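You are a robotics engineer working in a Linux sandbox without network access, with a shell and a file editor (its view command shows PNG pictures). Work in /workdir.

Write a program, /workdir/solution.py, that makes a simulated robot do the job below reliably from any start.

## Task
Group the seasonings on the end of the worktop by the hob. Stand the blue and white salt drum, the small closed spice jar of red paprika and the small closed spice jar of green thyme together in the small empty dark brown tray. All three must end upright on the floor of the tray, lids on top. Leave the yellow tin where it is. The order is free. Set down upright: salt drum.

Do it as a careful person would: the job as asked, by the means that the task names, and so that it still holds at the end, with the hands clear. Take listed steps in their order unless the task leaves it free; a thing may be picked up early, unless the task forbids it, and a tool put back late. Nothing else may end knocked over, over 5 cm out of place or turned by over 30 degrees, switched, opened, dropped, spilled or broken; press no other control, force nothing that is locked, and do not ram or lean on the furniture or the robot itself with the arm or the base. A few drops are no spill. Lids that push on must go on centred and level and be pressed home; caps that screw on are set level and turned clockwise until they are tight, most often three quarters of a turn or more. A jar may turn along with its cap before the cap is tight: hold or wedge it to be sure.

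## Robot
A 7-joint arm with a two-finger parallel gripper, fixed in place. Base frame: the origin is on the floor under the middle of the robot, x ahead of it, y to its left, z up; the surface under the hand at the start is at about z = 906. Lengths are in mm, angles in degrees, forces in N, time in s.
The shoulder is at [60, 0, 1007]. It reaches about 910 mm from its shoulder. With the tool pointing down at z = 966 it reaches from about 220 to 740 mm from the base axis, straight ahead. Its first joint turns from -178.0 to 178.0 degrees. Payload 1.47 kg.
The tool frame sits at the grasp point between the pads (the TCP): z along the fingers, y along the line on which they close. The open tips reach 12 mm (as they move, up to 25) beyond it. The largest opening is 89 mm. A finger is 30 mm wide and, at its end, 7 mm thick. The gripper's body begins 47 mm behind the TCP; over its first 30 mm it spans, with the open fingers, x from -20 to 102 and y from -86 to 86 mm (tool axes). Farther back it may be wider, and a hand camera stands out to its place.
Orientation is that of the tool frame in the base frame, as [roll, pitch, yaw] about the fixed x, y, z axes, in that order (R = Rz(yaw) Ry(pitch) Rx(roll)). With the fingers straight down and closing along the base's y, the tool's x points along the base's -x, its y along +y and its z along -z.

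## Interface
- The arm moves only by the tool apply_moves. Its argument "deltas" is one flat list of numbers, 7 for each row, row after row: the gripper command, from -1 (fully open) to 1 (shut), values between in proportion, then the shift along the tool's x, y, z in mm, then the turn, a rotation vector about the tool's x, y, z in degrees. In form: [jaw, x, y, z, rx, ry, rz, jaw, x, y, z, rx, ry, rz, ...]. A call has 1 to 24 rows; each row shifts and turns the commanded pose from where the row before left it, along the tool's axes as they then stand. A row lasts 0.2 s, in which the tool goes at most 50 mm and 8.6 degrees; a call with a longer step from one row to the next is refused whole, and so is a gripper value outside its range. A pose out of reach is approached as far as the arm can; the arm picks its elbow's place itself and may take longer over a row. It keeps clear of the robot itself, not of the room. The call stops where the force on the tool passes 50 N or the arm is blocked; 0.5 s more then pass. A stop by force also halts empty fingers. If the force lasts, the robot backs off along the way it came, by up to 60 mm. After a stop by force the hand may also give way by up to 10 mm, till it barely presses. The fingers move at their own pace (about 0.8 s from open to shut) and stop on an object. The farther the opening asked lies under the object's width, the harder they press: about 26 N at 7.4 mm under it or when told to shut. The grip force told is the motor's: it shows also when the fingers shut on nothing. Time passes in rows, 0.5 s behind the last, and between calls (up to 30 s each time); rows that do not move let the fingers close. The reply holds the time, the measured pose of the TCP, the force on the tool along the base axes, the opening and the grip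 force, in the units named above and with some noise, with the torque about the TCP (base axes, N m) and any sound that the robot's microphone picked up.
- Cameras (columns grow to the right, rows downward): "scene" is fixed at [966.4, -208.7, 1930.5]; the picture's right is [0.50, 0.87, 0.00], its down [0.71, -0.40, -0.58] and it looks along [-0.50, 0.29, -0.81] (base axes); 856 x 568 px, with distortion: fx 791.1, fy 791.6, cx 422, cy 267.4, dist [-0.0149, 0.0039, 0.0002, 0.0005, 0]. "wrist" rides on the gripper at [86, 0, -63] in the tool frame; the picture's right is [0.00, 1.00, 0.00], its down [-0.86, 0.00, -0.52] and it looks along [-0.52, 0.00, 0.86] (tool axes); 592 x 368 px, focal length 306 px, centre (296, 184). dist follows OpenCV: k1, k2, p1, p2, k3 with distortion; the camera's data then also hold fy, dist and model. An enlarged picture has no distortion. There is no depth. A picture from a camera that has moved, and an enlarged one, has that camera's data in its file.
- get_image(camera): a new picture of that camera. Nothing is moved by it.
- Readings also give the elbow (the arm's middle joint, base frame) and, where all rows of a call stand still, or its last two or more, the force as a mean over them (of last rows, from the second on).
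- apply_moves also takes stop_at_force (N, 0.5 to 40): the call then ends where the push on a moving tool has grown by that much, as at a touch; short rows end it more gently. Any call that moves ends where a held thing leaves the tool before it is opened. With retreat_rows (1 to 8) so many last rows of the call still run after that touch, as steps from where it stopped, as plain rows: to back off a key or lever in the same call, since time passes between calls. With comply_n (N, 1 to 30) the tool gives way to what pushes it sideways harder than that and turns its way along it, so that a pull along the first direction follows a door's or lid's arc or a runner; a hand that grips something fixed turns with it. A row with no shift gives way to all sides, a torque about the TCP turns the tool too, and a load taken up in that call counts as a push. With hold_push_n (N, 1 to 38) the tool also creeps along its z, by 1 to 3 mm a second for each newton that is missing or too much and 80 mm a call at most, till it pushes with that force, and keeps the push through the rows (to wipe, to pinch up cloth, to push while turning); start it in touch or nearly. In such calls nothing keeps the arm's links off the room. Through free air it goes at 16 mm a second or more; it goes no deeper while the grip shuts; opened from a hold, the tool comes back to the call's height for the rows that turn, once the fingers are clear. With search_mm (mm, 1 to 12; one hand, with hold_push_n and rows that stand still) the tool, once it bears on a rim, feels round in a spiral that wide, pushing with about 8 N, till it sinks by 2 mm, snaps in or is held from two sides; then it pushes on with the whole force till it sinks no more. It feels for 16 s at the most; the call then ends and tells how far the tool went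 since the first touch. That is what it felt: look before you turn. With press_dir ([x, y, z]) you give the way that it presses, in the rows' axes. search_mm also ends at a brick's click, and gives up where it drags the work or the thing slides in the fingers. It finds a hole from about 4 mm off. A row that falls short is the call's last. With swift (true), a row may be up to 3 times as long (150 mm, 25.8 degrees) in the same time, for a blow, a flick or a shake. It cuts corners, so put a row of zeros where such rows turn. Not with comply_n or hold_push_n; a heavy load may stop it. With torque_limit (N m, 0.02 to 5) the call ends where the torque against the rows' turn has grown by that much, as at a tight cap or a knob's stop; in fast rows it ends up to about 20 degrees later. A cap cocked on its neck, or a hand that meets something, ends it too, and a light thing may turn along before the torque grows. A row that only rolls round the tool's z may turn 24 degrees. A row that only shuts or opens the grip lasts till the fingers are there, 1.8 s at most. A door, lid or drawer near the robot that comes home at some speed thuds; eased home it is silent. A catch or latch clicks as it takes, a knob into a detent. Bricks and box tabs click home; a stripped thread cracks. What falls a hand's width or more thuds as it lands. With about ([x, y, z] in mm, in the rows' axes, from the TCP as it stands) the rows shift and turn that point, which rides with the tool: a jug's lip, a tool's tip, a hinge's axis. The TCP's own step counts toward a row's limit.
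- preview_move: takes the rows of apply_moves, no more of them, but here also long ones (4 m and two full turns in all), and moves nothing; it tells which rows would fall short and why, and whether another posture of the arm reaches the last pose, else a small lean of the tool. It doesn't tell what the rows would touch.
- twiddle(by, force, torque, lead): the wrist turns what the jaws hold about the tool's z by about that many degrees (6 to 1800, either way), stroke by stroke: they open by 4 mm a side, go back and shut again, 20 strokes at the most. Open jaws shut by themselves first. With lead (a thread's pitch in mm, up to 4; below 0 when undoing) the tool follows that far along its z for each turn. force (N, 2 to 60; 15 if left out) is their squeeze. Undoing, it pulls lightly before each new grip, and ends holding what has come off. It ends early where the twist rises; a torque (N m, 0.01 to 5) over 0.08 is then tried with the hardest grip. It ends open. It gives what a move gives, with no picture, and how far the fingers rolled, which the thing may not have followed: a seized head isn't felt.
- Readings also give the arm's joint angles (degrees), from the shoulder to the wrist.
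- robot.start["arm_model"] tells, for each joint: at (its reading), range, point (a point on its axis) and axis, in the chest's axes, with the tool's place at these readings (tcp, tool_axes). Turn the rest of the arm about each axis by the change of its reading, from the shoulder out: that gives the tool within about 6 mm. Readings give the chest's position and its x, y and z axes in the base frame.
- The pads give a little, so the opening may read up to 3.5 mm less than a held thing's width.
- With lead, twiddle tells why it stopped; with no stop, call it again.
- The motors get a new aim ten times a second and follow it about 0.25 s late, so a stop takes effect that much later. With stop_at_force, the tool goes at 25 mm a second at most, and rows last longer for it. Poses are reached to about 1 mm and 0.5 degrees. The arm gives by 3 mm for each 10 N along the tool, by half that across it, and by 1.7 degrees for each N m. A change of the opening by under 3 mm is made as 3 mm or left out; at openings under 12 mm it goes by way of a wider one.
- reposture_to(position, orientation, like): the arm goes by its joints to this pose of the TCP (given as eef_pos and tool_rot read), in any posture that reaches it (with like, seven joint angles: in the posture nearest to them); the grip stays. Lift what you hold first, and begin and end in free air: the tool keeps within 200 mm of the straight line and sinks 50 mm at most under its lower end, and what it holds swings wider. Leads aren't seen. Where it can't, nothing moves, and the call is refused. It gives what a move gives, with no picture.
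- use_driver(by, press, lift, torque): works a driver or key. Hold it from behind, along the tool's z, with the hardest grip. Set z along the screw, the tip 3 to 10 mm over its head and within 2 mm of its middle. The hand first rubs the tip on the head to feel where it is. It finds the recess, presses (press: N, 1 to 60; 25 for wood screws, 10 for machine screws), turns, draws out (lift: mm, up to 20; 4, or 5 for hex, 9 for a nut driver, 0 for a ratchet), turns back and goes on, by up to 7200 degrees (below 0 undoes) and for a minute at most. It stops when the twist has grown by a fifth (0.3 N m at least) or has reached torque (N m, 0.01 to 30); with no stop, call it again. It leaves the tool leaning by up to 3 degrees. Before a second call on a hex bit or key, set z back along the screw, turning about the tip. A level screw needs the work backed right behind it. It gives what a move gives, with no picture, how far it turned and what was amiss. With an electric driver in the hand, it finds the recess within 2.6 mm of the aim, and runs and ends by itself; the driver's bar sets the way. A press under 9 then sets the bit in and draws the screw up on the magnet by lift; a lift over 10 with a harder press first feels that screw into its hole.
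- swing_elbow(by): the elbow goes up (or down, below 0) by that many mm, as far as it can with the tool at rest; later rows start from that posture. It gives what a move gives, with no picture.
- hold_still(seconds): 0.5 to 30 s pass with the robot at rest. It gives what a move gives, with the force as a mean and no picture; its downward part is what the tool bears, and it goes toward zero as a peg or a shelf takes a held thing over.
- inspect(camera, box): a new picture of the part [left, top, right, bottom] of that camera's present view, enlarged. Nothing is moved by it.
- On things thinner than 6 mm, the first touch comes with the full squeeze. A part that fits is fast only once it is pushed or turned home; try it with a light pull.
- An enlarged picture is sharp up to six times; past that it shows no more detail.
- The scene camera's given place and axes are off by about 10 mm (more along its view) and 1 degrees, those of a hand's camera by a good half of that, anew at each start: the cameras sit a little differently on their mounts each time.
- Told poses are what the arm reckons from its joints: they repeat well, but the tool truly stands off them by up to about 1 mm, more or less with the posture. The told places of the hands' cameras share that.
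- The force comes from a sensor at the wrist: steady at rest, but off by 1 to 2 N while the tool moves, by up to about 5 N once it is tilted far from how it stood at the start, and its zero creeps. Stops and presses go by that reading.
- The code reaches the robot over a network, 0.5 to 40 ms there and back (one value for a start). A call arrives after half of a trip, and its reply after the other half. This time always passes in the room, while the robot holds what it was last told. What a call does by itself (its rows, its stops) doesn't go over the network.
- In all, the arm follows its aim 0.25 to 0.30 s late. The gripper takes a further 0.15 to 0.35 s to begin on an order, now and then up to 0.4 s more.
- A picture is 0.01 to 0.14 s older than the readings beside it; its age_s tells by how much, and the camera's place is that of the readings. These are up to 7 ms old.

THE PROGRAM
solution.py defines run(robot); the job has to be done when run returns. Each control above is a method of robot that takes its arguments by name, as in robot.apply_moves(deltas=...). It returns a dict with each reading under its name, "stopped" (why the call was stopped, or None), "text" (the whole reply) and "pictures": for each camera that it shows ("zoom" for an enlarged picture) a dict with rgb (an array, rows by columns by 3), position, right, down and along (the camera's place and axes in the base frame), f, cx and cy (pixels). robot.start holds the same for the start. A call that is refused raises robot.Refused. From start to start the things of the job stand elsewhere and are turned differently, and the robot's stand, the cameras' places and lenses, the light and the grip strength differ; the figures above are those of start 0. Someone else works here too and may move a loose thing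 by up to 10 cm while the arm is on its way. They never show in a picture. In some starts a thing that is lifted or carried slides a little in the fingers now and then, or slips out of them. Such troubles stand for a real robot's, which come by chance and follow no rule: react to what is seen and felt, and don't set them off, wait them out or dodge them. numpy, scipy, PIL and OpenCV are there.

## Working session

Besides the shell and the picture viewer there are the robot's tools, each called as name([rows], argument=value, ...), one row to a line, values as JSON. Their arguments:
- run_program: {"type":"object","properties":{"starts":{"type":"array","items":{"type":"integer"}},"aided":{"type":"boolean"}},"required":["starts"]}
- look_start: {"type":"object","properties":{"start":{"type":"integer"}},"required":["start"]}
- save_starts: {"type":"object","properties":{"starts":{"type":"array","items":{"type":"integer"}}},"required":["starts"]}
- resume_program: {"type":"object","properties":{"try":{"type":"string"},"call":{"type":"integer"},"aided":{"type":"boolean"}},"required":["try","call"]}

Start 0 reads:
t: 0.0
eef_pos: [375.9, 379.4, 1128.5]
tool_rot: [-180.0, 0.1, -180.0]
ft_force: [0.0, 0.0, 0.0]
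moment: [0.0, 0.0, 0.0]
width: 88.7
grip_force: 0.1
joint angles: [48.1, 4.6, 2.3, 84.9, -0.3, 90.5, -129.6]
elbow: [108.8, 57.9, 1295.0]
chest position: [-0.1, -0.1, 1007.0]
chest axes: [[1.0, 0.0, 0.0], [0.0, 1.0, 0.0], [0.0, 0.0, 1.0]]
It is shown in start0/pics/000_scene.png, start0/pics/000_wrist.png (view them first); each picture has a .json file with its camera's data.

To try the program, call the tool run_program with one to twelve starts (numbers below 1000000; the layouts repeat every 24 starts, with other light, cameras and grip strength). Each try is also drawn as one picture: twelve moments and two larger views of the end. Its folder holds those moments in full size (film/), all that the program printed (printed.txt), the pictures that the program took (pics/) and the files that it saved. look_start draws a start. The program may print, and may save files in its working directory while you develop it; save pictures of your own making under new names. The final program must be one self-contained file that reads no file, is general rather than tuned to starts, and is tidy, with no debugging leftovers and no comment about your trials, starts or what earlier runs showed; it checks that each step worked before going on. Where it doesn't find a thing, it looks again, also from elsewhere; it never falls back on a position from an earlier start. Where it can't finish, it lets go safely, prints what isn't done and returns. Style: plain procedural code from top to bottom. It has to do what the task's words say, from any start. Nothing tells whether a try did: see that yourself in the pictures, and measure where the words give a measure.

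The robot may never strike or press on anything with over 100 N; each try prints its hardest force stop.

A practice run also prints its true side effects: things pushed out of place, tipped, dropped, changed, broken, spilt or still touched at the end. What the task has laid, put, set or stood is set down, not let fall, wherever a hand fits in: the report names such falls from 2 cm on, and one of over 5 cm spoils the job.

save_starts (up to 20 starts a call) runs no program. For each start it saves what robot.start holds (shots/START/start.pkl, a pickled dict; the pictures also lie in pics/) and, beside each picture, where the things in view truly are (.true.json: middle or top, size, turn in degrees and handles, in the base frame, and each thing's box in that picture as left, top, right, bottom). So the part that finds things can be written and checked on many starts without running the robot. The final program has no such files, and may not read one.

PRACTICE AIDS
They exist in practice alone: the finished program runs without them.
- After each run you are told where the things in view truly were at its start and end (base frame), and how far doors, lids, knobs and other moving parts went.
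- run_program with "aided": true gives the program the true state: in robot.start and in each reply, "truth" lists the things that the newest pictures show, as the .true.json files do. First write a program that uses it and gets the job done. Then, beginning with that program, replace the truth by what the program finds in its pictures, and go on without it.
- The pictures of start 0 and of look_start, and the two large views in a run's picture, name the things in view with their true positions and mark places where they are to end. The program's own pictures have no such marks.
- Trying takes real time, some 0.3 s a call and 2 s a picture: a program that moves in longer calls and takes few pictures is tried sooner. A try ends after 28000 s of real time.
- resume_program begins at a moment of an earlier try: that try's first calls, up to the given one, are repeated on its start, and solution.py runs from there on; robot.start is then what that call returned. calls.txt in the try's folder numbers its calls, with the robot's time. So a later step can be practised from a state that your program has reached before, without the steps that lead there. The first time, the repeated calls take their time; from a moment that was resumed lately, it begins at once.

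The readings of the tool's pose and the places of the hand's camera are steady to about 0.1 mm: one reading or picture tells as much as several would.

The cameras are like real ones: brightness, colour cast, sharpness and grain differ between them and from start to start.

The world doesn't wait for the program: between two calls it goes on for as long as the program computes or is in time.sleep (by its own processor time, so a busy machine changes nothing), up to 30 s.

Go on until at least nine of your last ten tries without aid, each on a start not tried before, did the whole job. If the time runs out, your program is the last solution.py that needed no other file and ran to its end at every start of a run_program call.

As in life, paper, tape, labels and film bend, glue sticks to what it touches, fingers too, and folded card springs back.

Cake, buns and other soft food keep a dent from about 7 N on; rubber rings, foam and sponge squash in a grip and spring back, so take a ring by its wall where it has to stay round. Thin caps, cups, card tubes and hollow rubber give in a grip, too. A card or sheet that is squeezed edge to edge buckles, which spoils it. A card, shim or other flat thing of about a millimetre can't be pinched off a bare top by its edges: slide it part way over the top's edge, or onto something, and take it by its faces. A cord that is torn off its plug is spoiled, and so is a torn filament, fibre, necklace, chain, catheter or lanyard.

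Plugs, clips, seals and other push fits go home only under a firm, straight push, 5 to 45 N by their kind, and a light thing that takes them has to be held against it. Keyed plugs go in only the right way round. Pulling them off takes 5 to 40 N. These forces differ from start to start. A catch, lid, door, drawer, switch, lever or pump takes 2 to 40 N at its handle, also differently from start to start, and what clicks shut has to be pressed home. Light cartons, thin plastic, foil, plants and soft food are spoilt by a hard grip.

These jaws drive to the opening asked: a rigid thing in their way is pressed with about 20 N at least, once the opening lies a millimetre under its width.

View /workdir/start0/pics/000_scene.png

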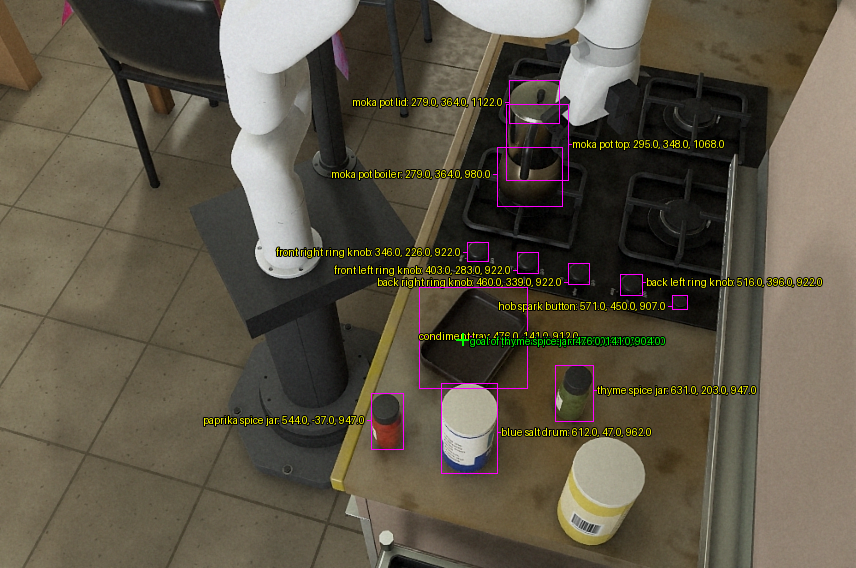

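View /workdir/start0/pics/000_wrist.png

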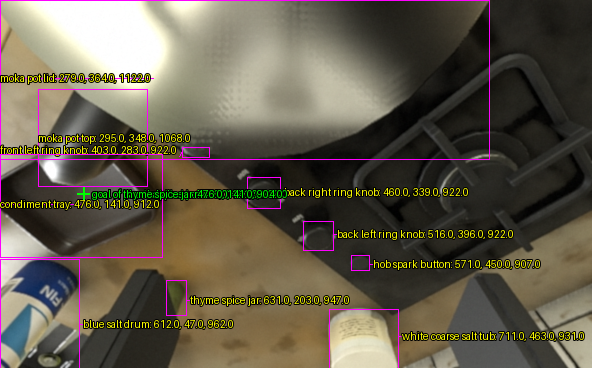

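```bash
cd /workdir; ls -laR . | head -50; cat start0/pics/*.json; nproc; free -g; python3 -c "import cv2, scipy, numpy; print(cv2.__version__, scipy.__version__, numpy.__version__)"
```

```text
.:
total 16
drwxr-xr-x  4 agent agent 4096 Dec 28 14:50 .
drwxr-xr-x 22 root  root  4096 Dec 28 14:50 ..
drwxr-xr-x  2 agent agent 4096 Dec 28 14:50 pics
drwxr-xr-x  3 agent agent 4096 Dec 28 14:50 start0

./pics:
total 8
drwxr-xr-x 2 agent agent 4096 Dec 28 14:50 .
drwxr-xr-x 4 agent agent 4096 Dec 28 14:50 ..

./start0:
total 12
drwxr-xr-x 3 agent agent 4096 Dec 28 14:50 .
drwxr-xr-x 4 agent agent 4096 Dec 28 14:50 ..
drwxr-xr-x 2 agent agent 4096 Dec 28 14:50 pics

./start0/pics:
total 1012
drwxr-xr-x 2 agent agent   4096 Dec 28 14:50 .
drwxr-xr-x 3 agent agent   4096 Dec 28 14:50 ..
-rw-r--r-- 1 agent agent    272 Jan  1  1970 000_scene.json
-rw-r--r-- 1 agent agent 732482 Jan  1  1970 000_scene.png
-rw-r--r-- 1 agent agent    193 Jan  1  1970 000_wrist.json
-rw-r--r-- 1 agent agent 283994 Jan  1  1970 000_wrist.png
{"position": [966.4, -208.7, 1930.5], "right": [0.4964, 0.8681, 0.0], "down": [0.7066, -0.4041, -0.5808], "along": [-0.5042, 0.2884, -0.814], "f": 791.1, "cx": 422.0, "cy": 267.4, "fy": 791.6, "dist": [-0.0149, 0.0039, 0.0002, 0.0005, 0], "model": "radial", "age_s": 0.08}{"position": [290.7, 380.1, 1192.9], "right": [0.0009, 1.0, -0.0023], "down": [0.8554, 0.0004, 0.5179], "along": [0.5179, -0.0024, -0.8554], "f": 305.5, "cx": 296.0, "cy": 184.0, "age_s": 0.09}2
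               total        used        free      shared  buff/cache   available
Mem:               3           0           3           0           0           3
Swap:              0           0           0
4.12.0 1.16.1 2.3.5
```

save_starts(starts=[0,1,2,3,4,5,6,7,8,9,10,11])

```text
shots/0: start.pkl, pics/000_scene.true.json, pics/000_wrist.true.json
shots/1: start.pkl, pics/000_scene.true.json, pics/000_wrist.true.json
shots/2: start.pkl, pics/000_scene.true.json, pics/000_wrist.true.json
shots/3: start.pkl, pics/000_scene.true.json, pics/000_wrist.true.json
shots/4: start.pkl, pics/000_scene.true.json, pics/000_wrist.true.json
shots/5: start.pkl, pics/000_scene.true.json, pics/000_wrist.true.json
shots/6: start.pkl, pics/000_scene.true.json, pics/000_wrist.true.json
shots/7: start.pkl, pics/000_scene.true.json, pics/000_wrist.true.json
shots/8: start.pkl, pics/000_scene.true.json, pics/000_wrist.true.json
shots/9: start.pkl, pics/000_scene.true.json, pics/000_wrist.true.json
shots/10: start.pkl, pics/000_scene.true.json, pics/000_wrist.true.json
shots/11: start.pkl, pics/000_scene.true.json, pics/000_wrist.true.json
```

```bash
cd /workdir; ls -R shots/0; cat shots/0/pics/*.true.json; python3 -c "
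import pickle
d=pickle.load(open('shots/0/start.pkl','rb'))
for k,v in d.items():
    if k=='pictures':
        for c,p in v.items(): print(c,{a:(b if a!='rgb' else b.shape) for a,b in p.items()})
    else: print(k,repr(v))
"
```

```text
shots/0:
pics
start.pkl

shots/0/pics:
000_scene.json
000_scene.png
000_scene.true.json
000_wrist.json
000_wrist.png
000_wrist.true.json
{"time_s": 0.0, "things": [{"name": "blue salt drum", "centre": [612.0, 47.0, 962.0], "size": [70.0, 70.0, 125.0], "yaw": 165.0, "tilt": 0, "foot_top_z": [900.0, 1025.0], "box": [441, 383, 497, 473]}, {"name": "condiment tray", "top": [476.0, 141.0, 904.0], "size": [104.0, 144.0], "yaw": -154.0}, {"name": "paprika spice jar", "centre": [544.0, -37.0, 947.0], "size": [40.0, 40.0, 95.0], "yaw": -45.0, "tilt": 0, "foot_top_z": [900.0, 995.0], "box": [371, 393, 403, 449]}, {"name": "thyme spice jar", "centre": [631.0, 203.0, 947.0], "size": [40.0, 40.0, 95.0], "yaw": -50.0, "tilt": 0, "foot_top_z": [900.0, 995.0], "box": [555, 365, 593, 421]}, {"name": "moka pot lid", "centre": [279.0, 364.0, 1122.0], "handles": [[279.0, 364.0, 1133.0]], "moves": "turns", "axis": [0.71, 0.71, 0.0], "pivot": [312.0, 332.0, 1120.0], "now": -0.0, "shut_open": [0.0, 100.0], "box": [509, 80, 559, 123]}, {"name": "moka pot top", "centre": [295.0, 348.0, 1068.0], "size": [135.0, 86.0, 100.0], "yaw": -45.0, "tilt": 0, "foot_top_z": [1018.0, 1118.0], "box": [506, 104, 568, 180]}, {"name": "moka pot boiler", "centre": [279.0, 364.0, 980.0], "size": [104.0, 101.0, 75.0], "yaw": -45.0, "tilt": 0, "foot_top_z": [943.0, 1018.0], "box": [497, 147, 562, 206]}, {"name": "back right ring knob", "centre": [460.0, 339.0, 922.0], "handles": [[460.0, 339.0, 926.0]], "moves": "turns", "axis": [0.0, 0.0, -1.0], "pivot": [460.0, 339.0, 906.0], "now":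 0.0, "shut_open": [0.0, 160.0], "box": [568, 263, 589, 284]}, {"name": "front left ring knob", "centre": [403.0, 283.0, 922.0], "handles": [[403.0, 283.0, 926.0]], "moves": "turns", "axis": [0.0, 0.0, -1.0], "pivot": [403.0, 283.0, 906.0], "now": 0.0, "shut_open": [0.0, 160.0], "box": [517, 252, 538, 273]}, {"name": "back left ring knob", "centre": [516.0, 396.0, 922.0], "handles": [[516.0, 396.0, 926.0]], "moves": "turns", "axis": [0.0, 0.0, -1.0], "pivot": [516.0, 396.0, 906.0], "now": 0.0, "shut_open": [0.0, 160.0], "box": [620, 274, 642, 295]}, {"name": "front right ring knob", "centre": [346.0, 226.0, 922.0], "handles": [[346.0, 226.0, 926.0]], "moves": "turns", "axis": [0.0, 0.0, -1.0], "pivot": [346.0, 226.0, 906.0], "now": 0.0, "shut_open": [0.0, 160.0], "box": [467, 242, 488, 261]}, {"name": "hob spark button", "centre": [571.0, 450.0, 907.0], "handles": [[571.0, 450.0, 910.0]], "moves": "slides", "axis": [0.0, 0.0, -1.0], "now": -0.0, "shut_open": [0.0, 2.0], "box": [672, 295, 687, 309]}, {"name": "condiment tray", "centre": [476.0, 141.0, 912.0], "size": [110.0, 150.0, 25.0], "yaw": -154.0, "tilt": 0, "foot_top_z": [900.0, 925.0], "box": [419, 287, 527, 388]}, {"name": "white coarse salt tub", "centre": [711.0, 463.0, 931.0], "size": [86.0, 86.0, 62.0], "yaw": 55.0, "tilt": 0, "foot_top_z": [900.0, 962.0]}]}{"time_s": 0.0, "things": [{"name": "blue salt drum", "centre": [612.0, 47.0, 962.0], "size": [70.0, 70.0, 125.0], "yaw": 165.0, "tilt": 0, "foot_top_z": [900.0, 1025.0], "box": [0, 259, 79, 368]}, {"name": "condiment tray", "top": [476.0, 141.0, 904.0], "size": [104.0, 144.0], "yaw": -154.0}, {"name": "paprika spice jar", "centre": [544.0, -37.0, 947.0], "size": [40.0, 40.0, 95.0], "yaw": -45.0, "tilt": 0, "foot_top_z": [900.0, 995.0]}, {"name": "thyme spice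 jar", "centre": [631.0, 203.0, 947.0], "size": [40.0, 40.0, 95.0], "yaw": -50.0, "tilt": 0, "foot_top_z": [900.0, 995.0], "box": [166, 280, 186, 315]}, {"name": "moka pot lid", "centre": [279.0, 364.0, 1122.0], "handles": [[279.0, 364.0, 1133.0]], "moves": "turns", "axis": [0.71, 0.71, 0.0], "pivot": [312.0, 332.0, 1120.0], "now": -0.0, "shut_open": [0.0, 100.0], "box": [0, 0, 489, 159]}, {"name": "moka pot top", "centre": [295.0, 348.0, 1068.0], "size": [135.0, 86.0, 100.0], "yaw": -45.0, "tilt": 0, "foot_top_z": [1018.0, 1118.0], "box": [38, 89, 147, 186]}, {"name": "moka pot boiler", "centre": [279.0, 364.0, 980.0], "size": [104.0, 101.0, 75.0], "yaw": -45.0, "tilt": 0, "foot_top_z": [943.0, 1018.0]}, {"name": "back right ring knob", "centre": [460.0, 339.0, 922.0], "handles": [[460.0, 339.0, 926.0]], "moves": "turns", "axis": [0.0, 0.0, -1.0], "pivot": [460.0, 339.0, 906.0], "now": 0.0, "shut_open": [0.0, 160.0], "box": [247, 177, 280, 208]}, {"name": "front left ring knob", "centre": [403.0, 283.0, 922.0], "handles": [[403.0, 283.0, 926.0]], "moves": "turns", "axis": [0.0, 0.0, -1.0], "pivot": [403.0, 283.0, 906.0], "now": 0.0, "shut_open": [0.0, 160.0], "box": [182, 147, 209, 157]}, {"name": "back left ring knob", "centre": [516.0, 396.0, 922.0], "handles": [[516.0, 396.0, 926.0]], "moves": "turns", "axis": [0.0, 0.0, -1.0], "pivot": [516.0, 396.0, 906.0], "now": 0.0, "shut_open": [0.0, 160.0], "box": [303, 221, 333, 250]}, {"name": "front right ring knob", "centre": [346.0, 226.0, 922.0], "handles": [[346.0, 226.0, 926.0]], "moves": "turns", "axis": [0.0, 0.0, -1.0], "pivot": [346.0, 226.0, 906.0], "now": 0.0, "shut_open": [0.0, 160.0]}, {"name": "hob spark button", "centre": [571.0, 450.0, 907.0], "handles": [[571.0, 450.0, 910.0]], "moves": "slides", "axis": [0.0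, 0.0, -1.0], "now": -0.0, "shut_open": [0.0, 2.0], "box": [351, 255, 369, 270]}, {"name": "condiment tray", "centre": [476.0, 141.0, 912.0], "size": [110.0, 150.0, 25.0], "yaw": -154.0, "tilt": 0, "foot_top_z": [900.0, 925.0], "box": [0, 154, 162, 257]}, {"name": "white coarse salt tub", "centre": [711.0, 463.0, 931.0], "size": [86.0, 86.0, 62.0], "yaw": 55.0, "tilt": 0, "foot_top_z": [900.0, 962.0], "box": [329, 309, 398, 368]}]}stopped None
text 't: 0.0\neef_pos: [375.9, 379.4, 1128.5]\ntool_rot: [-180.0, 0.1, -180.0]\nft_force: [0.0, 0.0, 0.0]\nmoment: [0.0, 0.0, 0.0]\nwidth: 88.7\ngrip_force: 0.1\njoint angles: [48.1, 4.6, 2.3, 84.9, -0.3, 90.5, -129.6]\nelbow: [108.8, 57.9, 1295.0]\nchest position: [-0.1, -0.1, 1007.0]\nchest axes: [[1.0, 0.0, 0.0], [0.0, 1.0, 0.0], [0.0, 0.0, 1.0]]'
t 0.0
eef_pos [375.9, 379.4, 1128.5]
tool_rot [-180.0, 0.1, -180.0]
ft_force [0.0, 0.0, 0.0]
moment [0.0, 0.0, 0.0]
width 88.7
grip_force 0.1
joint angles [48.1, 4.6, 2.3, 84.9, -0.3, 90.5, -129.6]
elbow [108.8, 57.9, 1295.0]
chest position [-0.1, -0.1, 1007.0]
chest axes [[1.0, 0.0, 0.0], [0.0, 1.0, 0.0], [0.0, 0.0, 1.0]]
scene {'position': array([ 966.4, -208.7, 1930.5]), 'right': array([0.4964, 0.8681, 0.    ]), 'down': array([ 0.7066, -0.4041, -0.5808]), 'along': array([-0.5042,  0.2884, -0.814 ]), 'f': 791.1, 'cx': 422.0, 'cy': 267.4, 'fy': 791.6, 'dist': array([-0.0149,  0.0039,  0.0002,  0.0005,  0.    ]), 'model': 'radial', 'age_s': 0.08, 'rgb': (568, 856, 3)}
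wrist {'position': array([ 290.7,  380.1, 1192.9]), 'right': array([ 9.0e-04,  1.0e+00, -2.3e-03]), 'down': array([8.554e-01, 4.000e-04, 5.179e-01]), 'along': array([ 0.5179, -0.0024, -0.8554]), 'f': 305.5, 'cx': 296.0, 'cy': 184.0, 'age_s': 0.09, 'rgb': (368, 592, 3)}
arm_model {'at': [48.1, 4.61, 2.27, 84.87, -0.26, 90.51, -129.62], 'range': [[-175.0, 175.0], [-116.0, 118.0], [-175.0, 175.0], [-3.0, 181.0], [-175.0, 175.0], [-95.0, 178.0], [-175.0, 175.0]], 'point': [[60.0, 0.0, 0.0], [60.0, 0.0, 0.0], [75.7, 17.5, 292.1], [109.1, 57.8, 287.8], [327.3, 320.9, 368.5], [327.3, 320.9, 368.5], [375.9, 379.4, 271.5]], 'axis': [[0.0, 0.0, 1.0], [-0.7443, 0.6678, 0.0], [0.0536, 0.0598, 0.9968], [-0.7702, 0.6378, 0.0032], [0.6378, 0.7701, 0.0092], [-0.7702, 0.6379, -0.0013], [0.0012, -0.0006, -1.0]], 'slides': [False, False, False, False, False, False, False], 'tcp': [376.0, 379.3, 121.7], 'tool_axes': [[-1.0, 0.0002, -0.0012], [0.0002, 1.0, -0.0006], [0.0012, -0.0006, -1.0]]}
```

save_starts(starts=[12,13,14,15,16,17])

```text
shots/12: start.pkl, pics/000_scene.true.json, pics/000_wrist.true.json
shots/13: start.pkl, pics/000_scene.true.json, pics/000_wrist.true.json
shots/14: start.pkl, pics/000_scene.true.json, pics/000_wrist.true.json
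shots/15: start.pkl, pics/000_scene.true.json, pics/000_wrist.true.json
shots/16: start.pkl, pics/000_scene.true.json, pics/000_wrist.true.json
shots/17: start.pkl, pics/000_scene.true.json, pics/000_wrist.true.json
```

```bash
cd /workdir; cat > summ.py <<'E'
import pickle, json, glob, numpy as np, cv2
ss=sorted(int(p.split('/')[1]) for p in glob.glob('shots/*'))
for s in ss:
    d=pickle.load(open(f'shots/{s}/start.pkl','rb'))
    print(s,d['eef_pos'],d['tool_rot'],d['joint angles'],d['chest position'],d['scene']['position'] if 'scene' in d else d['pictures']['scene']['position'])
    T={}
    for c in('scene','wrist'):
        for t in json.load(open(f'shots/{s}/pics/000_{c}.true.json'))['things']:
            if 'size' in t and 'centre' in t and 'moka pot top'!=t['name']: T[t['name']]=t
    for n,t in T.items(): print('    ',n,t['centre'],t['size'],t['yaw'],t['foot_top_z'])
E
python3 summ.py
```

```text
0 [375.9, 379.4, 1128.5] [-180.0, 0.1, -180.0] [48.1, 4.6, 2.3, 84.9, -0.3, 90.5, -129.6] [-0.1, -0.1, 1007.0] [ 966.4 -208.7 1930.5]
     blue salt drum [612.0, 47.0, 962.0] [70.0, 70.0, 125.0] 165.0 [900.0, 1025.0]
     paprika spice jar [544.0, -37.0, 947.0] [40.0, 40.0, 95.0] -45.0 [900.0, 995.0]
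     thyme spice jar [631.0, 203.0, 947.0] [40.0, 40.0, 95.0] -50.0 [900.0, 995.0]
     moka pot boiler [279.0, 364.0, 980.0] [104.0, 101.0, 75.0] -45.0 [943.0, 1018.0]
     condiment tray [476.0, 141.0, 912.0] [110.0, 150.0, 25.0] -154.0 [900.0, 925.0]
     white coarse salt tub [711.0, 463.0, 931.0] [86.0, 86.0, 62.0] 55.0 [900.0, 962.0]
1 [365.5, 141.4, 1128.9] [180.0, 0.1, 179.9] [53.0, -28.2, -19.9, 115.0, -9.4, 91.8, -144.9] [-0.0, 0.1, 1007.0] [ 626.3  384.8 1654.1]
     blue salt drum [327.0, 426.0, 962.0] [70.0, 70.0, 125.0] -40.0 [900.0, 1025.0]
     paprika spice jar [261.0, 309.0, 947.0] [40.0, 40.0, 95.0] 90.0 [900.0, 995.0]
     thyme spice jar [207.0, 602.0, 947.0] [40.0, 40.0, 95.0] -179.0 [900.0, 995.0]
     condiment tray [126.0, 391.0, 912.0] [110.0, 150.0, 25.0] 131.0 [900.0, 925.0]
2 [389.6, 249.9, 1208.6] [-180.0, 0.0, 180.0] [36.2, -6.1, 0.9, 83.3, 0.1, 102.8, -142.9] [0.2, -0.0, 1007.0] [ 927.9 -381.1 1934.2]
     blue salt drum [699.0, 262.0, 962.0] [70.0, 70.0, 125.0] 53.0 [900.0, 1025.0]
     paprika spice jar [681.0, 76.0, 947.0] [40.0, 40.0, 95.0] -45.0 [900.0, 995.0]
     thyme spice jar [436.0, 189.0, 947.0] [40.0, 40.0, 95.0] -46.0 [900.0, 995.0]
     moka pot boiler [279.0, 364.0, 980.0] [104.0, 101.0, 75.0] -45.0 [943.0, 1018.0]
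     condiment tray [515.0, 36.0, 912.0] [110.0, 150.0, 25.0] -174.0 [900.0, 925.0]
     yellow chicory tin [758.0, 147.0, 975.0] [82.0, 82.0, 150.0] -95.0 [900.0, 1050.0]
3 [328.5, 326.0, 1191.8] [180.0, 0.0, -180.0] [49.7, -5.9, 0.7, 86.1, 0.1, 99.8, -129.5] [-0.1, -0.1, 1007.1] [ 963.7 -153.6 1548.6]
     blue salt drum [747.0, 140.0, 962.0] [70.0, 70.0, 125.0] -52.0 [900.0, 1025.0]
     paprika spice jar [509.0, 71.0, 947.0] [40.0, 40.0, 95.0] 48.0 [900.0, 995.0]
     thyme spice jar [639.0, 385.0, 947.0] [40.0, 40.0, 95.0] -135.0 [900.0, 995.0]
     moka pot boiler [279.0, 364.0, 980.0] [104.0, 101.0, 75.0] -45.0 [943.0, 1018.0]
     condiment tray [559.0, 245.0, 912.0] [110.0, 150.0, 25.0] 100.0 [900.0, 925.0]
4 [430.0, 5.6, 1141.2] [180.0, 0.0, 179.8] [83.3, -43.0, -50.0, 105.1, -32.5, 103.5, -146.1] [0.2, 0.1, 1006.9] [ 441.8 -851.8 1928. ]
     blue salt drum [543.0, -271.0, 962.0] [70.0, 70.0, 125.0] 82.0 [900.0, 1025.0]
     paprika spice jar [590.0, -367.0, 947.0] [40.0, 40.0, 95.0] -111.0 [900.0, 995.0]
     thyme spice jar [638.0, -80.0, 947.0] [40.0, 40.0, 95.0] 180.0 [900.0, 995.0]
     moka pot boiler [405.0, 160.0, 980.0] [104.0, 101.0, 75.0] -90.0 [943.0, 1018.0]
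     condiment tray [426.0, -147.0, 912.0] [110.0, 150.0, 25.0] -93.0 [900.0, 925.0]
     white coarse salt tub [780.0, -75.0, 931.0] [86.0, 86.0, 62.0] 10.0 [900.0, 962.0]
     yellow chicory tin [688.0, -280.0, 975.0] [82.0, 82.0, 150.0] -140.0 [900.0, 1050.0]
5 [323.0, 253.9, 1210.4] [180.0, 0.0, 180.0] [43.0, -15.2, 0.8, 92.0, 0.2, 103.2, -136.2] [-0.1, 0.1, 1007.0] [ 557.5 -477.5 1970.4]
     blue salt drum [581.0, 157.0, 962.0] [70.0, 70.0, 125.0] -155.0 [900.0, 1025.0]
     paprika spice jar [544.0, -7.0, 947.0] [40.0, 40.0, 95.0] -135.0 [900.0, 995.0]
     thyme spice jar [603.0, 450.0, 947.0] [40.0, 40.0, 95.0] 45.0 [900.0, 995.0]
     moka pot boiler [244.0, 400.0, 980.0] [104.0, 101.0, 75.0] -45.0 [943.0, 1018.0]
     condiment tray [455.0, 93.0, 912.0] [110.0, 150.0, 25.0] 48.0 [900.0, 925.0]
6 [124.3, -411.4, 1148.0] [180.0, 0.0, -179.9] [-81.5, -9.9, 0.3, 97.8, 0.0, 92.2, 98.7] [0.1, -0.1, 1007.0] [ 783.1 -265.6 1727.2]
     blue salt drum [330.0, -738.0, 962.0] [70.0, 70.0, 125.0] 174.0 [900.0, 1025.0]
     paprika spice jar [466.0, -230.0, 947.0] [40.0, 40.0, 95.0] 27.0 [900.0, 995.0]
     thyme spice jar [501.0, -528.0, 947.0] [40.0, 40.0, 95.0] 96.0 [900.0, 995.0]
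     yellow chicory tin [320.0, -600.0, 975.0] [82.0, 82.0, 150.0] 130.0 [900.0, 1050.0]
     lid [-70.0, -660.0, 1059.0] [89.0, 88.0, 24.0] -180.0 [1047.0, 1071.0]
     black cutlery tray [0.0, -375.0, 842.0] [300.0, 240.0, 45.0] -180.0 [820.0, 865.0]
     knotted bread bag [85.0, -630.0, 900.0] [126.0, 156.0, 160.0] -180.0 [820.0, 980.0]
     table fork [0.0, -285.0, 826.0] [190.0, 24.0, 4.0] -180.0 [824.0, 828.0]
     table spoon [-1.0, -328.0, 828.0] [192.0, 40.0, 8.0] -180.0 [824.0, 832.0]
     plum spatula [-151.0, -579.0, 957.0] [8.0, 30.0, 270.0] -19.0 [824.0, 1090.0]
     tall pasta jar [-70.0, -660.0, 944.0] [104.0, 104.0, 248.0] -180.0 [820.0, 1068.0]
     condiment tray [445.0, -357.0, 912.0] [110.0, 150.0, 25.0] -168.0 [900.0, 925.0]
7 [360.8, 393.9, 1138.2] [-180.0, 0.0, 179.9] [50.8, 5.5, 2.0, 82.1, -0.2, 92.4, -127.2] [0.0, 0.0, 1007.0] [ 630.6  534.2 1639.5]
     blue salt drum [317.0, 600.0, 962.0] [70.0, 70.0, 125.0] 75.0 [900.0, 1025.0]
     paprika spice jar [301.0, 516.0, 947.0] [40.0, 40.0, 95.0] 91.0 [900.0, 995.0]
     thyme spice jar [80.0, 676.0, 947.0] [40.0, 40.0, 95.0] -90.0 [900.0, 995.0]
     condiment tray [153.0, 440.0, 912.0] [110.0, 150.0, 25.0] -125.0 [900.0, 925.0]
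     yellow chicory tin [280.0, 726.0, 975.0] [82.0, 82.0, 150.0] -50.0 [900.0, 1050.0]
     table fork [600.0, 557.0, 826.0] [190.0, 24.0, 4.0] 0.0 [824.0, 828.0]
     black cutlery tray [600.0, 475.0, 842.0] [300.0, 240.0, 45.0] 0.0 [820.0, 865.0]
     table spoon [601.0, 514.0, 828.0] [192.0, 40.0, 8.0] 0.0 [824.0, 832.0]
     knotted bread bag [515.0, 730.0, 900.0] [126.0, 156.0, 160.0] 0.0 [820.0, 980.0]
8 [316.1, -49.6, 1181.2] [179.8, 0.1, -179.7] [-88.3, -54.6, 31.9, 110.1, 29.0, 116.9, 125.3] [-0.1, -0.1, 1007.1] [ 723.5 -269.5 1593.9]
     blue salt drum [645.0, 120.0, 962.0] [70.0, 70.0, 125.0] 63.0 [900.0, 1025.0]
     paprika spice jar [474.0, 86.0, 947.0] [40.0, 40.0, 95.0] 135.0 [900.0, 995.0]
     thyme spice jar [522.0, 338.0, 947.0] [40.0, 40.0, 95.0] -135.0 [900.0, 995.0]
     condiment tray [423.0, 183.0, 912.0] [110.0, 150.0, 25.0] -45.0 [900.0, 925.0]
9 [380.7, -94.1, 1226.1] [-180.0, -0.1, -179.8] [-101.4, -39.9, 44.0, 90.2, 30.0, 117.4, 129.8] [0.1, -0.0, 1006.9] [ 994.6 -268.9 1931.1]
     blue salt drum [672.0, 171.0, 962.0] [70.0, 70.0, 125.0] -85.0 [900.0, 1025.0]
     paprika spice jar [565.0, 64.0, 947.0] [40.0, 40.0, 95.0] -137.0 [900.0, 995.0]
     thyme spice jar [554.0, 441.0, 947.0] [40.0, 40.0, 95.0] -135.0 [900.0, 995.0]
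     condiment tray [408.0, 111.0, 912.0] [110.0, 150.0, 25.0] -47.0 [900.0, 925.0]
10 [442.7, 164.9, 1157.0] [-179.9, 0.0, 180.0] [85.5, -16.7, -50.6, 95.4, -13.0, 95.3, -145.1] [-0.0, -0.1, 1007.0] [ 456.6 -275.  1649.4]
     blue salt drum [652.0, 146.0, 962.0] [70.0, 70.0, 125.0] -140.0 [900.0, 1025.0]
     paprika spice jar [550.0, 84.0, 947.0] [40.0, 40.0, 95.0] -135.0 [900.0, 995.0]
     thyme spice jar [557.0, 373.0, 947.0] [40.0, 40.0, 95.0] -135.0 [900.0, 995.0]
     condiment tray [446.0, 169.0, 912.0] [110.0, 150.0, 25.0] 28.0 [900.0, 925.0]
     yellow chicory tin [734.0, 267.0, 975.0] [82.0, 82.0, 150.0] -95.0 [900.0, 1050.0]
     moka pot boiler [244.0, 400.0, 980.0] [104.0, 101.0, 75.0] -45.0 [943.0, 1018.0]
11 [391.4, 247.2, 1195.3] [-180.0, 0.0, -180.0] [36.3, -7.4, 0.4, 87.1, 0.0, 100.3, -143.3] [-0.1, 0.1, 1007.0] [ 945.6    4.  1569.4]
     blue salt drum [665.0, 146.0, 962.0] [70.0, 70.0, 125.0] -25.0 [900.0, 1025.0]
     paprika spice jar [498.0, 61.0, 947.0] [40.0, 40.0, 95.0] 151.0 [900.0, 995.0]
     thyme spice jar [576.0, 201.0, 947.0] [40.0, 40.0, 95.0] 50.0 [900.0, 995.0]
     condiment tray [479.0, 242.0, 912.0] [110.0, 150.0, 25.0] 134.0 [900.0, 925.0]
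     moka pot boiler [279.0, 435.0, 980.0] [104.0, 101.0, 75.0] -45.0 [943.0, 1018.0]
     yellow chicory tin [766.0, 209.0, 975.0] [82.0, 82.0, 150.0] -95.0 [900.0, 1050.0]
12 [289.2, 361.4, 1189.5] [180.0, 0.0, -180.0] [56.9, -5.0, 0.7, 85.5, 0.0, 99.5, -122.5] [0.0, -0.2, 1007.1] [ 821.2 -280.9 1485.7]
     blue salt drum [608.0, 119.0, 962.0] [70.0, 70.0, 125.0] -157.0 [900.0, 1025.0]
     paprika spice jar [512.0, 96.0, 947.0] [40.0, 40.0, 95.0] -135.0 [900.0, 995.0]
     thyme spice jar [546.0, 419.0, 947.0] [40.0, 40.0, 95.0] -43.0 [900.0, 995.0]
     moka pot boiler [279.0, 435.0, 980.0] [104.0, 101.0, 75.0] -45.0 [943.0, 1018.0]
     condiment tray [412.0, 182.0, 912.0] [110.0, 150.0, 25.0] -120.0 [900.0, 925.0]
13 [390.6, -30.4, 1220.3] [180.0, 0.0, -179.9] [-99.8, -47.4, 42.9, 91.1, 36.1, 121.7, 133.3] [0.0, 0.1, 1006.7] [ 915.3 -176.5 1608.2]
     blue salt drum [620.0, 163.0, 962.0] [70.0, 70.0, 125.0] -108.0 [900.0, 1025.0]
     paprika spice jar [633.0, 60.0, 947.0] [40.0, 40.0, 95.0] -52.0 [900.0, 995.0]
     thyme spice jar [648.0, 302.0, 947.0] [40.0, 40.0, 95.0] -135.0 [900.0, 995.0]
     condiment tray [424.0, 213.0, 912.0] [110.0, 150.0, 25.0] -66.0 [900.0, 925.0]
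14 [229.2, 317.7, 1234.4] [-179.9, 0.0, -179.9] [61.3, -13.9, 0.5, 86.3, 0.1, 107.6, -118.3] [0.0, -0.0, 1007.0] [ 973.9 -188.4 1572.8]
     blue salt drum [771.0, 152.0, 962.0] [70.0, 70.0, 125.0] 80.0 [900.0, 1025.0]
     paprika spice jar [651.0, 114.0, 947.0] [40.0, 40.0, 95.0] -135.0 [900.0, 995.0]
     thyme spice jar [658.0, 404.0, 947.0] [40.0, 40.0, 95.0] -135.0 [900.0, 995.0]
     moka pot boiler [315.0, 400.0, 980.0] [104.0, 101.0, 75.0] -45.0 [943.0, 1018.0]
15 [381.7, -89.7, 1185.0] [-180.0, 0.0, -180.0] [-103.5, -48.6, 43.4, 100.0, 34.6, 115.0, 124.7] [-0.1, 0.1, 1006.9] [ 360.3 -775.7 1725.8]
     blue salt drum [699.0, 285.0, 962.0] [70.0, 70.0, 125.0] -130.0 [900.0, 1025.0]
     paprika spice jar [596.0, -50.0, 947.0] [40.0, 40.0, 95.0] 9.0 [900.0, 995.0]
     thyme spice jar [554.0, 236.0, 947.0] [40.0, 40.0, 95.0] 133.0 [900.0, 995.0]
     condiment tray [479.0, 59.0, 912.0] [110.0, 150.0, 25.0] 27.0 [900.0, 925.0]
16 [391.2, 19.6, 1136.4] [-180.0, 0.0, -180.0] [-76.6, -50.0, 43.6, 111.3, 33.5, 106.5, 145.5] [0.0, 0.2, 1006.9] [  42.7  687.  1466.1]
     blue salt drum [589.0, 309.0, 962.0] [70.0, 70.0, 125.0] -92.0 [900.0, 1025.0]
     paprika spice jar [607.0, 141.0, 947.0] [40.0, 40.0, 95.0] -135.0 [900.0, 995.0]
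     thyme spice jar [614.0, 431.0, 947.0] [40.0, 40.0, 95.0] -135.0 [900.0, 995.0]
     condiment tray [421.0, 190.0, 912.0] [110.0, 150.0, 25.0] -84.0 [900.0, 925.0]
     moka pot boiler [244.0, 400.0, 980.0] [104.0, 101.0, 75.0] -45.0 [943.0, 1018.0]
17 [367.5, 133.7, 1127.0] [-179.9, -0.1, -179.9] [70.0, -32.9, -31.6, 114.9, -16.5, 93.9, -138.5] [-0.0, -0.1, 1007.3] [ 762.2 -271.6 1620.7]
     blue salt drum [623.0, 118.0, 962.0] [70.0, 70.0, 125.0] 155.0 [900.0, 1025.0]
     paprika spice jar [493.0, 19.0, 947.0] [40.0, 40.0, 95.0] -57.0 [900.0, 995.0]
     thyme spice jar [539.0, 296.0, 947.0] [40.0, 40.0, 95.0] -135.0 [900.0, 995.0]
     condiment tray [368.0, 156.0, 912.0] [110.0, 150.0, 25.0] 51.0 [900.0, 925.0]
     moka pot boiler [244.0, 400.0, 980.0] [104.0, 101.0, 75.0] -45.0 [943.0, 1018.0]
     yellow chicory tin [716.0, 190.0, 975.0] [82.0, 82.0, 150.0] -95.0 [900.0, 1050.0]
```

```bash
cd /workdir; cat > mont.py <<'E'
import sys, cv2, numpy as np
def mont(files,out,cols=2,w=856):
    ims=[]
    for f in files:
        im=cv2.imread(f) if isinstance(f,str) else f
        im=cv2.resize(im,(w,int(im.shape[0]*w/im.shape[1])),interpolation=cv2.INTER_AREA)
        if isinstance(f,str): cv2.putText(im,f[-40:],(5,15),0,0.5,(0,255,255),1)
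        ims.append(im)
    h=max(i.shape[0] for i in ims)
    ims=[np.pad(i,((0,h-i.shape[0]),(0,0),(0,0))) for i in ims]
    while len(ims)%cols: ims.append(np.zeros_like(ims[0]))
    cv2.imwrite(out,np.vstack([np.hstack(ims[i:i+cols]) for i in range(0,len(ims),cols)]))
if __name__=='__main__':
    mont(sys.argv[4:],sys.argv[1],int(sys.argv[2]),int(sys.argv[3]))
E
mkdir -p tmp
python3 mont.py tmp/a.png 3 640 shots/{1,2,3,4,5,6,7,8,9}/pics/000_scene.png
python3 mont.py tmp/b.png 3 640 shots/{10,11,12,13,14,15,16,17,0}/pics/000_scene.png
```

```text
(no output)
```

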